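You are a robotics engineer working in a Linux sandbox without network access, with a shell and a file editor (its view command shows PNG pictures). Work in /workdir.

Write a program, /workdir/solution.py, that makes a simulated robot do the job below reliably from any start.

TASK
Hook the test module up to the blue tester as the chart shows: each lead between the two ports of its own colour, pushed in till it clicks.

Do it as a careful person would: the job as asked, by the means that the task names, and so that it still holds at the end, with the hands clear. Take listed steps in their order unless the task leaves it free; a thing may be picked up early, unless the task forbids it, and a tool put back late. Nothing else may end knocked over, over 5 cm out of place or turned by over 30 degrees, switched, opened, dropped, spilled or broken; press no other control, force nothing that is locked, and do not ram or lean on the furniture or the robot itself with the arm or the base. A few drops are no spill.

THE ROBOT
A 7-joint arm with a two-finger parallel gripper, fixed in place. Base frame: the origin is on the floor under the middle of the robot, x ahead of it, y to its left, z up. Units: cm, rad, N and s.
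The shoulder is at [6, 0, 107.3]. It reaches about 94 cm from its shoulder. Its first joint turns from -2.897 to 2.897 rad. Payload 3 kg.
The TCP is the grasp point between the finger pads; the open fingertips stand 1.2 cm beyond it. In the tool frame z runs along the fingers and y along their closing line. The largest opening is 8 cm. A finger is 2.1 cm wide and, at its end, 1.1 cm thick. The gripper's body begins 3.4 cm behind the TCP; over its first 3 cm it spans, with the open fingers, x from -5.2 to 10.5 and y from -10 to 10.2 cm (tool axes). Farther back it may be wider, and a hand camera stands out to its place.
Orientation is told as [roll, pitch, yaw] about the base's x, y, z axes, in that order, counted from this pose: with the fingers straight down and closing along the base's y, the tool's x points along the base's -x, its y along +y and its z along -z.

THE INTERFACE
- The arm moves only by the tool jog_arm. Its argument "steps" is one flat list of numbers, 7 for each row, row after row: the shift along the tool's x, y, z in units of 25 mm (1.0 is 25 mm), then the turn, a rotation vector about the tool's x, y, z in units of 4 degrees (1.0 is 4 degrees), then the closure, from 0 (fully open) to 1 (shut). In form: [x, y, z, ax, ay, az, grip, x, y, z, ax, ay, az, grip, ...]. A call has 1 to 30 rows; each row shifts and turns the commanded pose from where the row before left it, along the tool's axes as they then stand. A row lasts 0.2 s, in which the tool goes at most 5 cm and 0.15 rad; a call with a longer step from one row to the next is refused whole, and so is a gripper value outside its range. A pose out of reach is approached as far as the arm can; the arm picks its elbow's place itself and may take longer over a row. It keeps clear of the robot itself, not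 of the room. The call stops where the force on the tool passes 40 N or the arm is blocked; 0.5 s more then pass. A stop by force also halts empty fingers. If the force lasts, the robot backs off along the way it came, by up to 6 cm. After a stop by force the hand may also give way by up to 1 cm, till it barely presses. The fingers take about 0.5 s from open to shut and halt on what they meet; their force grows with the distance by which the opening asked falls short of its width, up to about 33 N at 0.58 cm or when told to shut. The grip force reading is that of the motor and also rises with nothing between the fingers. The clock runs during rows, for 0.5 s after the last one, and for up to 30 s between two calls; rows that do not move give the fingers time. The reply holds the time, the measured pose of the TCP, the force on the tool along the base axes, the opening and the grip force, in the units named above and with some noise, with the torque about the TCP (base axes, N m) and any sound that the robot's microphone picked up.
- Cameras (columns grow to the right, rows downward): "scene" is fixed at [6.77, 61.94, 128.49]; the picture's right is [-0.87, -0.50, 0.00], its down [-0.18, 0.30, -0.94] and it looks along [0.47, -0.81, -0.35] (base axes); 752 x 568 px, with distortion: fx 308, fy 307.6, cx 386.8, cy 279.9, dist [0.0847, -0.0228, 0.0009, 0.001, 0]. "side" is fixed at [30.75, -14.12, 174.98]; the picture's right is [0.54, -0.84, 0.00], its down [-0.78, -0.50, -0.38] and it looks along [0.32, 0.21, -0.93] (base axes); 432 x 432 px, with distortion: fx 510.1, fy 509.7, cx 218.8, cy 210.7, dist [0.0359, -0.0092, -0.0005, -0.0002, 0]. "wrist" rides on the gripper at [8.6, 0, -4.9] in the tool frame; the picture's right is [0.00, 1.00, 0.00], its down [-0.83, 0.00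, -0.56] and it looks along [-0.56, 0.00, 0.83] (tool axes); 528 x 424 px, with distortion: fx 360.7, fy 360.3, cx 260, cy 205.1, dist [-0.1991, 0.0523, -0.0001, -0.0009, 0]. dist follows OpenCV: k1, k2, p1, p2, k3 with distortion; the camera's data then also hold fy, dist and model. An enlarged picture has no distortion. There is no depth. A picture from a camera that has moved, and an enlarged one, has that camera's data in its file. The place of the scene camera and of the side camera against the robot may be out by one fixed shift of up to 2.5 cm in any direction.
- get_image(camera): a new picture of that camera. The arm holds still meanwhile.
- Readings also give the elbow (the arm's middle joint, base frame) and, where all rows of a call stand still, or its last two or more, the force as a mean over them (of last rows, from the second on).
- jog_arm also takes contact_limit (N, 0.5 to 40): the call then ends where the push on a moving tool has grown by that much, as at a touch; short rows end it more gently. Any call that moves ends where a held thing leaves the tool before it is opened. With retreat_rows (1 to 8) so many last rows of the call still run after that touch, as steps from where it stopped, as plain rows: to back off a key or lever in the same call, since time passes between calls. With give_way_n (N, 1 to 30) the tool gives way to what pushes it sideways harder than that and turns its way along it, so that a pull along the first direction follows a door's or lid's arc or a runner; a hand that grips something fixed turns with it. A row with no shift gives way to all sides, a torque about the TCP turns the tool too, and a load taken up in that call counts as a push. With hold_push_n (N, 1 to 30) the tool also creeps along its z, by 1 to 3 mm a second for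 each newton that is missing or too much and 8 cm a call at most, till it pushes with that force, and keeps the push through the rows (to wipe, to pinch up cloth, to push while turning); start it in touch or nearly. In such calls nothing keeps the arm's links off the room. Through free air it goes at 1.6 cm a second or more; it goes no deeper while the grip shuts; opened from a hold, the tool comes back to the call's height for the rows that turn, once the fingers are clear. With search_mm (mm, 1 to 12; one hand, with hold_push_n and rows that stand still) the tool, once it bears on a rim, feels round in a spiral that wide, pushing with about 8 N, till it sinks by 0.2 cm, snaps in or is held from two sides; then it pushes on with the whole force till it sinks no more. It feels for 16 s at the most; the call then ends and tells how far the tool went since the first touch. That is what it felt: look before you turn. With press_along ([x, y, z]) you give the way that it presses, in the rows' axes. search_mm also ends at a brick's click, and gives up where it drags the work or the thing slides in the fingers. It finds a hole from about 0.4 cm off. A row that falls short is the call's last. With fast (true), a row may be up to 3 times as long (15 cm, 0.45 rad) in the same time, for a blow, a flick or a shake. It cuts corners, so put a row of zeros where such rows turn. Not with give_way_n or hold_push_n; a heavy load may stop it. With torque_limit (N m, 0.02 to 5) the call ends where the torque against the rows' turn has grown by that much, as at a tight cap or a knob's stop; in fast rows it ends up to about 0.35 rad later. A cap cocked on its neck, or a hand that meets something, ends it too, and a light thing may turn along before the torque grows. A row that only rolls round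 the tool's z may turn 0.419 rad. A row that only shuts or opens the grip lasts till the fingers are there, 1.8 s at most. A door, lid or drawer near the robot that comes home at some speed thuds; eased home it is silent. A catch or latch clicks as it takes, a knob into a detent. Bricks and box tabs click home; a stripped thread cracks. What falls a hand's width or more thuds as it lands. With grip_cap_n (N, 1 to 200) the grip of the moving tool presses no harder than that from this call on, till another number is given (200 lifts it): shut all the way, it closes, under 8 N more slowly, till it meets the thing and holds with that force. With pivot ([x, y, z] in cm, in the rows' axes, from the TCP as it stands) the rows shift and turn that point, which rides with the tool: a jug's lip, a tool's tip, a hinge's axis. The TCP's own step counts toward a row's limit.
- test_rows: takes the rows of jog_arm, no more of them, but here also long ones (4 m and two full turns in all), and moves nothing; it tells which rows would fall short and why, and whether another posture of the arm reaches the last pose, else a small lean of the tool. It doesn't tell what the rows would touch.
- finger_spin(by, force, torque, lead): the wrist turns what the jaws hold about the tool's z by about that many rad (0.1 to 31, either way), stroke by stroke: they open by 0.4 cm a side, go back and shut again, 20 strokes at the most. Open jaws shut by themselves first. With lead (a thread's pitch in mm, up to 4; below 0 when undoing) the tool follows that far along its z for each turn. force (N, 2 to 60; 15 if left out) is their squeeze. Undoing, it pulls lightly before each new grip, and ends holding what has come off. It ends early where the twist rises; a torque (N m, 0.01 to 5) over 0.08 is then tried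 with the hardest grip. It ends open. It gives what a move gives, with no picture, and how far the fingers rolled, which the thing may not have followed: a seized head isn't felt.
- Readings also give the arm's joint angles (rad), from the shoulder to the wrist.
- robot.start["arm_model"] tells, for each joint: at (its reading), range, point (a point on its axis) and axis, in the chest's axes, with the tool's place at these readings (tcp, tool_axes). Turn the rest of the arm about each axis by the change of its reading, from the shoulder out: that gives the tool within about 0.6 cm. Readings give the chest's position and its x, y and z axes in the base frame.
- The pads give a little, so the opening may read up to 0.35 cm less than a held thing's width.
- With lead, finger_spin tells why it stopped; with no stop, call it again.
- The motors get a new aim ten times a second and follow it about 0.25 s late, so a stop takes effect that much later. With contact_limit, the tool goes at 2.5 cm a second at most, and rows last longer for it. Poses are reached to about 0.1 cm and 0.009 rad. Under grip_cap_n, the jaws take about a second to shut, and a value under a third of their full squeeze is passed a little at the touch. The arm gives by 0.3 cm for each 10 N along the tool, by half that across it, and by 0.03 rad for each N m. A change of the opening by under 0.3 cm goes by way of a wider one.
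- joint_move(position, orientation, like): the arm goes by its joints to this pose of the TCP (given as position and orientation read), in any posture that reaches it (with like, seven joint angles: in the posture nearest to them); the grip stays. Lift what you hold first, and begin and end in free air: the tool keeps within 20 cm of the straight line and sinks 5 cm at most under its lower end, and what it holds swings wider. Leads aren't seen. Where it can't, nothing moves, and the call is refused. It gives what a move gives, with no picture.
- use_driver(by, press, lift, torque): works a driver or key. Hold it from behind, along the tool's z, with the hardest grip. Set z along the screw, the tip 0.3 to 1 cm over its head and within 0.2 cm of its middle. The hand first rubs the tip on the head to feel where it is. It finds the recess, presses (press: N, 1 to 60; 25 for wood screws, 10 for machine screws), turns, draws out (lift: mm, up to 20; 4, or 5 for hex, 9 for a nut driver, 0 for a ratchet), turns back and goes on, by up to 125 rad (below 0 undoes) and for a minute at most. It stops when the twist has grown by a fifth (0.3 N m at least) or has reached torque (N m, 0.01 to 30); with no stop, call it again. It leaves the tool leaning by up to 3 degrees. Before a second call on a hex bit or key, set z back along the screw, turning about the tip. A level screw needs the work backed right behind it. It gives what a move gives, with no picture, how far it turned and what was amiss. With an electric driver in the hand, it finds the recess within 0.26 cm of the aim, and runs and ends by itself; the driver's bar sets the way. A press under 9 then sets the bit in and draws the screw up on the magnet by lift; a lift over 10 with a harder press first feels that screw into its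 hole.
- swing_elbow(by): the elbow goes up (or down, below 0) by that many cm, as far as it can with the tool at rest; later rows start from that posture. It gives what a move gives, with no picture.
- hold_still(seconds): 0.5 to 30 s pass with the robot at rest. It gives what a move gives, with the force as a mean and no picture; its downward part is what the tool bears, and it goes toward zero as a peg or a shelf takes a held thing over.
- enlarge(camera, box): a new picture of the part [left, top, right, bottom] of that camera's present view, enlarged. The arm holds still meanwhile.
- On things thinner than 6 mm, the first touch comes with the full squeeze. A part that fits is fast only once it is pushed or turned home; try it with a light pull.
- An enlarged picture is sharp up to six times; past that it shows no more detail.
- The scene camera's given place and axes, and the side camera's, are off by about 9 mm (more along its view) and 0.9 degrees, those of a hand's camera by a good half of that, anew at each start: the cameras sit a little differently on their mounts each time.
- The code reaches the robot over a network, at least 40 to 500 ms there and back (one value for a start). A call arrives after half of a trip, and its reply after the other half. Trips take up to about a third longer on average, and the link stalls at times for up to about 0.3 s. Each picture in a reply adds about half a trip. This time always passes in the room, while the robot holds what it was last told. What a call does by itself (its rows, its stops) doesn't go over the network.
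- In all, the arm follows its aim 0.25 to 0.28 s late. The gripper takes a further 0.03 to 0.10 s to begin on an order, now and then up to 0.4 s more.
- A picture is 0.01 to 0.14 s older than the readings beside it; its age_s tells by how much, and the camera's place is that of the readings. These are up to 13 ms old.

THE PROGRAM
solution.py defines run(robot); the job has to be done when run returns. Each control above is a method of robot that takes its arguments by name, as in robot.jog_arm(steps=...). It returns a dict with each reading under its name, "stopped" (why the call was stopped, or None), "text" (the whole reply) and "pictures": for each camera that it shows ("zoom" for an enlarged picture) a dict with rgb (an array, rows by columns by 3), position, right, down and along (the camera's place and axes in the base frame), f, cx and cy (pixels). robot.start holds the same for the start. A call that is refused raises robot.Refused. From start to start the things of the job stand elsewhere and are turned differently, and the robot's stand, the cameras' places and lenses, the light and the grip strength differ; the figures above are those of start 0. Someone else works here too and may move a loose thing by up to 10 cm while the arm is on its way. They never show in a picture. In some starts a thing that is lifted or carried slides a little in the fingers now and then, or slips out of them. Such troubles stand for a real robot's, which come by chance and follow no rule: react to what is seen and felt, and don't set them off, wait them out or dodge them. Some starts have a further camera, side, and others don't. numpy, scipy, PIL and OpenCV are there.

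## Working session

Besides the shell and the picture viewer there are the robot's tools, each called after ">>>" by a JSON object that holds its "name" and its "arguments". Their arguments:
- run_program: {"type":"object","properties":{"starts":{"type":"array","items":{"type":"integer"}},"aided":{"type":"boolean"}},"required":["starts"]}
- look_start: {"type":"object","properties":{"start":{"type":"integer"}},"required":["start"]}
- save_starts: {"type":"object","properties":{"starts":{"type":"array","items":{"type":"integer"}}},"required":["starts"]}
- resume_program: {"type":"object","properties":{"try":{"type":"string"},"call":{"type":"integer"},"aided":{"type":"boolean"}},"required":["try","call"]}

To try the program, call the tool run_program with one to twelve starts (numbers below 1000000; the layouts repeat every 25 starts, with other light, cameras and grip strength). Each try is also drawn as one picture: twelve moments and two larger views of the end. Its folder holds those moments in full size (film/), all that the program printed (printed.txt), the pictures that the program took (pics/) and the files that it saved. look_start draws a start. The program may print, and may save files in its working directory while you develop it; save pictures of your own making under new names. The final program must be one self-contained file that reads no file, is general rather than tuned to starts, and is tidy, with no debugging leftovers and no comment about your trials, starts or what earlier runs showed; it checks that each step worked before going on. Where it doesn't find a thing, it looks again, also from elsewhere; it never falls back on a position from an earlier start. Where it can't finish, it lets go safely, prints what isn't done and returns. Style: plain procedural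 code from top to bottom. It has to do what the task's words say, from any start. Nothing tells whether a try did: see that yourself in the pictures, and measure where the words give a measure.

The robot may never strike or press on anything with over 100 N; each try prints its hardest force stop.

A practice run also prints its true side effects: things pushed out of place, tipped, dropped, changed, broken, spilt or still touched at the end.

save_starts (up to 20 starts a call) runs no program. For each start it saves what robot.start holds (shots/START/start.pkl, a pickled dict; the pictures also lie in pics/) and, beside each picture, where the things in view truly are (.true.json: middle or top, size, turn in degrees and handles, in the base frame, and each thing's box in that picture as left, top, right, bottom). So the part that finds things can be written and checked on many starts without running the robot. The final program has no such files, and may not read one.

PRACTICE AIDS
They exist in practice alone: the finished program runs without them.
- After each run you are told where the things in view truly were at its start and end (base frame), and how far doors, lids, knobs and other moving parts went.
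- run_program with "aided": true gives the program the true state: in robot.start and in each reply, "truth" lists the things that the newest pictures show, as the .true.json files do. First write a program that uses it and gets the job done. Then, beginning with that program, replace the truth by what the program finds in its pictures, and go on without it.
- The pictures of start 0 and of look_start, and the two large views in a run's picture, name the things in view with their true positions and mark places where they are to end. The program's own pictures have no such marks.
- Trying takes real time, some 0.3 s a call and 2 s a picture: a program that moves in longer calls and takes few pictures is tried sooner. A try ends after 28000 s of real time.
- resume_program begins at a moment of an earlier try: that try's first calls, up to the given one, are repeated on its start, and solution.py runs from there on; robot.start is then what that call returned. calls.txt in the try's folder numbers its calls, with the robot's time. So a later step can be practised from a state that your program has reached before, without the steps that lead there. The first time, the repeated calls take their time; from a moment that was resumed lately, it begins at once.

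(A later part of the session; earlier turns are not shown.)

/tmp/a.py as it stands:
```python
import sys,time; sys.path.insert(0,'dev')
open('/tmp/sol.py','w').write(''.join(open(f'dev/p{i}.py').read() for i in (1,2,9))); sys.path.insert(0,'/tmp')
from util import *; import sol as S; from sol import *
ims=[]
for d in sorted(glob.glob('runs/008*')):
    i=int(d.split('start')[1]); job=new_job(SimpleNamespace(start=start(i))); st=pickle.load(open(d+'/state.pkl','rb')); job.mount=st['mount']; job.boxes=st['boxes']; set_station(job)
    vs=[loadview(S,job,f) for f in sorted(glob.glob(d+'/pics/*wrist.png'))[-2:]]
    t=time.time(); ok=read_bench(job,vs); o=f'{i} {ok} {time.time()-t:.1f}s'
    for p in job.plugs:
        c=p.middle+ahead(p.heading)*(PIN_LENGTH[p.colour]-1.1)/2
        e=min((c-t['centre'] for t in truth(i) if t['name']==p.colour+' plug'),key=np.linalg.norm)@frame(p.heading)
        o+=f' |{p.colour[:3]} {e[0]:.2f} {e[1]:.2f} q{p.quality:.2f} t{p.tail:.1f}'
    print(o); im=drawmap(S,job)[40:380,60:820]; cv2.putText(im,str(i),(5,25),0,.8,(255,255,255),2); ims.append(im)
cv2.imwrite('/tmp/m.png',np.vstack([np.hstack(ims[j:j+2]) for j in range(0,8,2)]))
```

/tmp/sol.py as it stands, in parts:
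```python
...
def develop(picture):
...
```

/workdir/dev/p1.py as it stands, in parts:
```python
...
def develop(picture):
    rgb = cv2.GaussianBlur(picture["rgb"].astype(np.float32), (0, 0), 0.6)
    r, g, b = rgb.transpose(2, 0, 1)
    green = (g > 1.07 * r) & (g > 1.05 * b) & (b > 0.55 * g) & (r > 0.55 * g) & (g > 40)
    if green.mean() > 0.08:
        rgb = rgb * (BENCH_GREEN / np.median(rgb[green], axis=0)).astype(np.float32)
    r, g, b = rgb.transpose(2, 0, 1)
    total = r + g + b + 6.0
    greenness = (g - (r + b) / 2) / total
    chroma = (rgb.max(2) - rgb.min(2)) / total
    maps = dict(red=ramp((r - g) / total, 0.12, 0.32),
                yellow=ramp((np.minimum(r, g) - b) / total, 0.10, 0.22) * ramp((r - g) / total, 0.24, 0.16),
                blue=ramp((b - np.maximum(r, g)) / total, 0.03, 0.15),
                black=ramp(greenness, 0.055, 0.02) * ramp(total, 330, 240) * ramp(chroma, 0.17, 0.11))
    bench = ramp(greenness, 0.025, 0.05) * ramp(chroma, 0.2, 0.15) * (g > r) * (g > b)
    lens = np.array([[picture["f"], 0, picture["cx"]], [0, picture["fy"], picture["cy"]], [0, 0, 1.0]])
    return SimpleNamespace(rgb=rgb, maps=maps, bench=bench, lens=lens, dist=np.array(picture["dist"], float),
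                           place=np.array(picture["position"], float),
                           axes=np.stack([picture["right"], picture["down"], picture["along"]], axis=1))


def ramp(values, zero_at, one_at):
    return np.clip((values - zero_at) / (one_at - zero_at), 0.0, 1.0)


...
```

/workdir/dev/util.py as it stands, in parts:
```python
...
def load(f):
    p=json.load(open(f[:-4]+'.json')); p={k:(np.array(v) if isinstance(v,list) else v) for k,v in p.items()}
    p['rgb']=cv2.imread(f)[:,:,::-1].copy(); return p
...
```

View /tmp/m2.png

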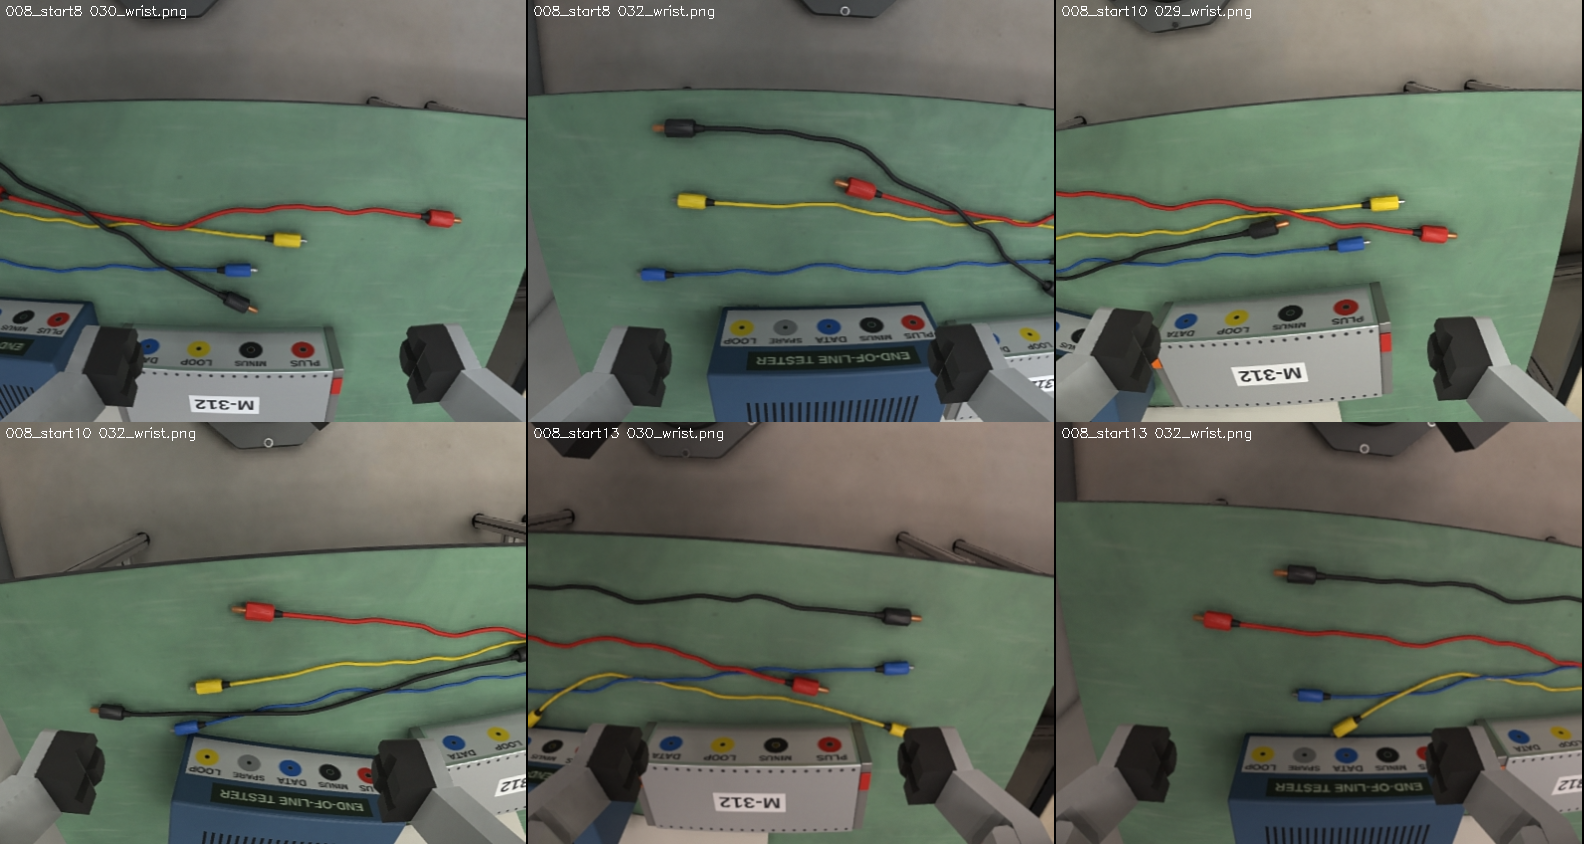

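```bash
cd /workdir; cat > /tmp/b.py <<'E'
import sys,time; sys.path.insert(0,'dev'); sys.path.insert(0,'/tmp')
from util import *; import sol as S
np.set_printoptions(linewidth=250)
ims=[]
for f,(x,y) in (('runs/008_start8/pics/030_wrist.png',(237,301)),('runs/008_start10/pics/032_wrist.png',(110,290)),('runs/008_start13/pics/032_wrist.png',(245,152)),('runs/008_start13/pics/030_wrist.png',(370,195))):
    v=S.develop(load(f)); c=v.rgb[y-25:y+25,x-40:x+40]
    print(v.rgb[y-14:y+14,x].round().astype(int).T)
    a=cv2.resize(np.clip(c[:,:,::-1]*1.5,0,255).astype(np.uint8),None,fx=5,fy=5,interpolation=0)
    b=cv2.resize((v.maps['black'][y-25:y+25,x-40:x+40]*255).astype(np.uint8),None,fx=5,fy=5,interpolation=0)
    ims.append(np.vstack([a,cv2.cvtColor(b,cv2.COLOR_GRAY2BGR)]))
cv2.imwrite('/tmp/m2.png',np.hstack(ims))
E
python /tmp/b.py
```

```text
[[ 80  77  73  70  67  60  47  40  28  24  26  32  37  39  42  51  62  69  68  64  61  56  48  42  50  69  79  79]
 [100  95  89  85  81  74  60  49  34  27  28  33  38  40  43  50  61  68  66  62  59  55  48  44  57  80  94  98]
 [ 84  80  76  72  68  62  50  42  30  26  28  34  38  41  44  51  61  67  66  62  59  55  46  41  50  69  80  82]]
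[[ 94  89  85  80  74  70  67  51  30  27  31  36  52  66  77  83  81  61  54  49  45  45  66 100 108 107 107 109]
 [117 111 106  98  91  86  81  62  38  32  32  37  52  64  75  81  78  60  52  48  45  48  74 115 130 132 133 135]
 [ 97  92  88  82  76  72  68  52  32  28  31  36  52  64  75  81  78  59  51  47  43  44  65 100 109 109 109 111]]
[[ 99  94  89  87  83  72  49  37  41  49  55  58  60  65  72  74  63  55  52  50  45  38  39  47  67  91  98  97]
 [119 113 108 105 100  85  57  41  42  47  53  56  57  61  69  72  61  52  49  48  44  37  39  50  75 105 116 118]
 [100  96  91  88  85  73  48  36  39  47  52  56  56  61  70  72  61  53  51  50  44  36  36  43  64  90  98  98]]
[[103  99  95  92  87  72  49  34  34  37  39  44  56  76  92  99  97  89  77  61  47  40  47  73  99 109 112 115]
 [127 122 117 113 105  86  58  39  36  37  39  44  55  74  92  99  96  89  76  60  46  41  51  84 116 130 135 139]
 [106 101  97  94  89  73  49  33  33  36  38  42  53  72  89  96  94  87  74  59  44  38  46  74 101 110 113 116]]
```

View /tmp/m2.png

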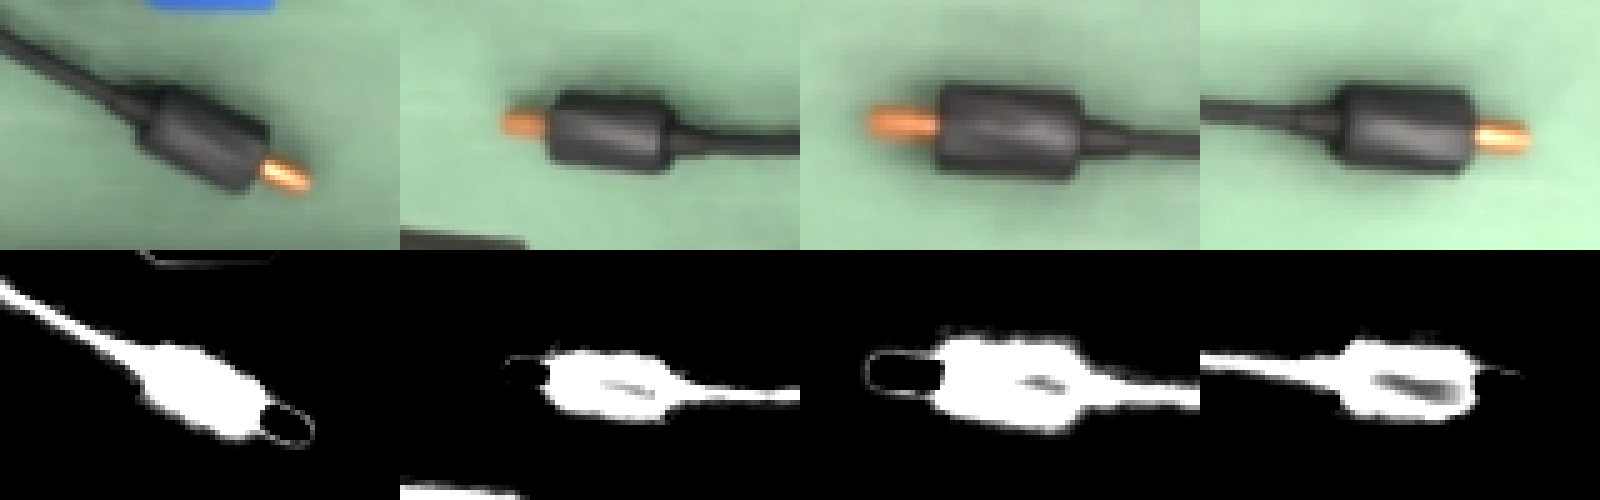

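```bash
cd /workdir; python - <<'E'
s=open('dev/p1.py').read()
s=s.replace("""black=ramp(greenness, 0.055, 0.02) * ramp(total, 330, 240) * ramp(chroma, 0.17, 0.11))""",
"""black=(ramp(greenness * total, 14, 7) * ramp(greenness, 0.068, 0.05)
                       * ramp(total, 470, 400) * ramp(chroma, 0.19, 0.13)))""")
open('dev/p1.py','w').write(s)
E
python /tmp/a.py | sed 's/|red[^|]*//g; s/|yel[^|]*//g; s/|blu[^|]*//g'; python /tmp/b.py >/dev/null
```

```text
10 True 3.1s |bla -0.19 0.03 q0.84 t1.6 |bla 0.01 -0.06 q0.82 t1.5
12 True 3.6s |bla 0.00 0.03 q0.98 t1.7 |bla -0.18 -0.04 q0.94 t1.7 
13 False 3.9s |bla -0.16 -0.01 q0.96 t1.8 |bla 0.08 -0.13 q0.81 t1.6 
14 True 3.9s |bla -0.01 -0.04 q0.92 t1.9 |bla -0.09 0.01 q0.92 t1.7 
16 True 3.3s |bla -0.10 -0.09 q0.96 t1.5 |bla -0.07 0.04 q0.94 t1.6 
18 True 4.2s |bla -0.17 0.03 q0.88 t1.4 |bla 0.15 -0.19 q0.57 t1.2
20 True 3.3s |bla -0.18 -0.02 q0.91 t1.9 |bla 0.02 0.01 q0.91 t1.6
24 True 3.9s |bla -0.14 -0.05 q0.87 t1.7 |bla -0.08 -0.08 q0.68 t1.5
4 True 3.0s |bla -0.06 -0.19 q0.96 t1.4 |bla 0.05 0.04 q0.72 t1.5
5 True 2.6s |bla -0.10 0.11 q0.96 t1.7 |bla 0.07 -0.09 q0.84 t1.7
7 True 3.8s |bla -0.05 -0.07 q0.96 t1.8 |bla -0.01 0.01 q0.70 t1.6
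8 True 3.1s |bla -0.03 -0.03 q0.96 t1.9 |bla -0.21 -0.05 q0.88 t1.5
```

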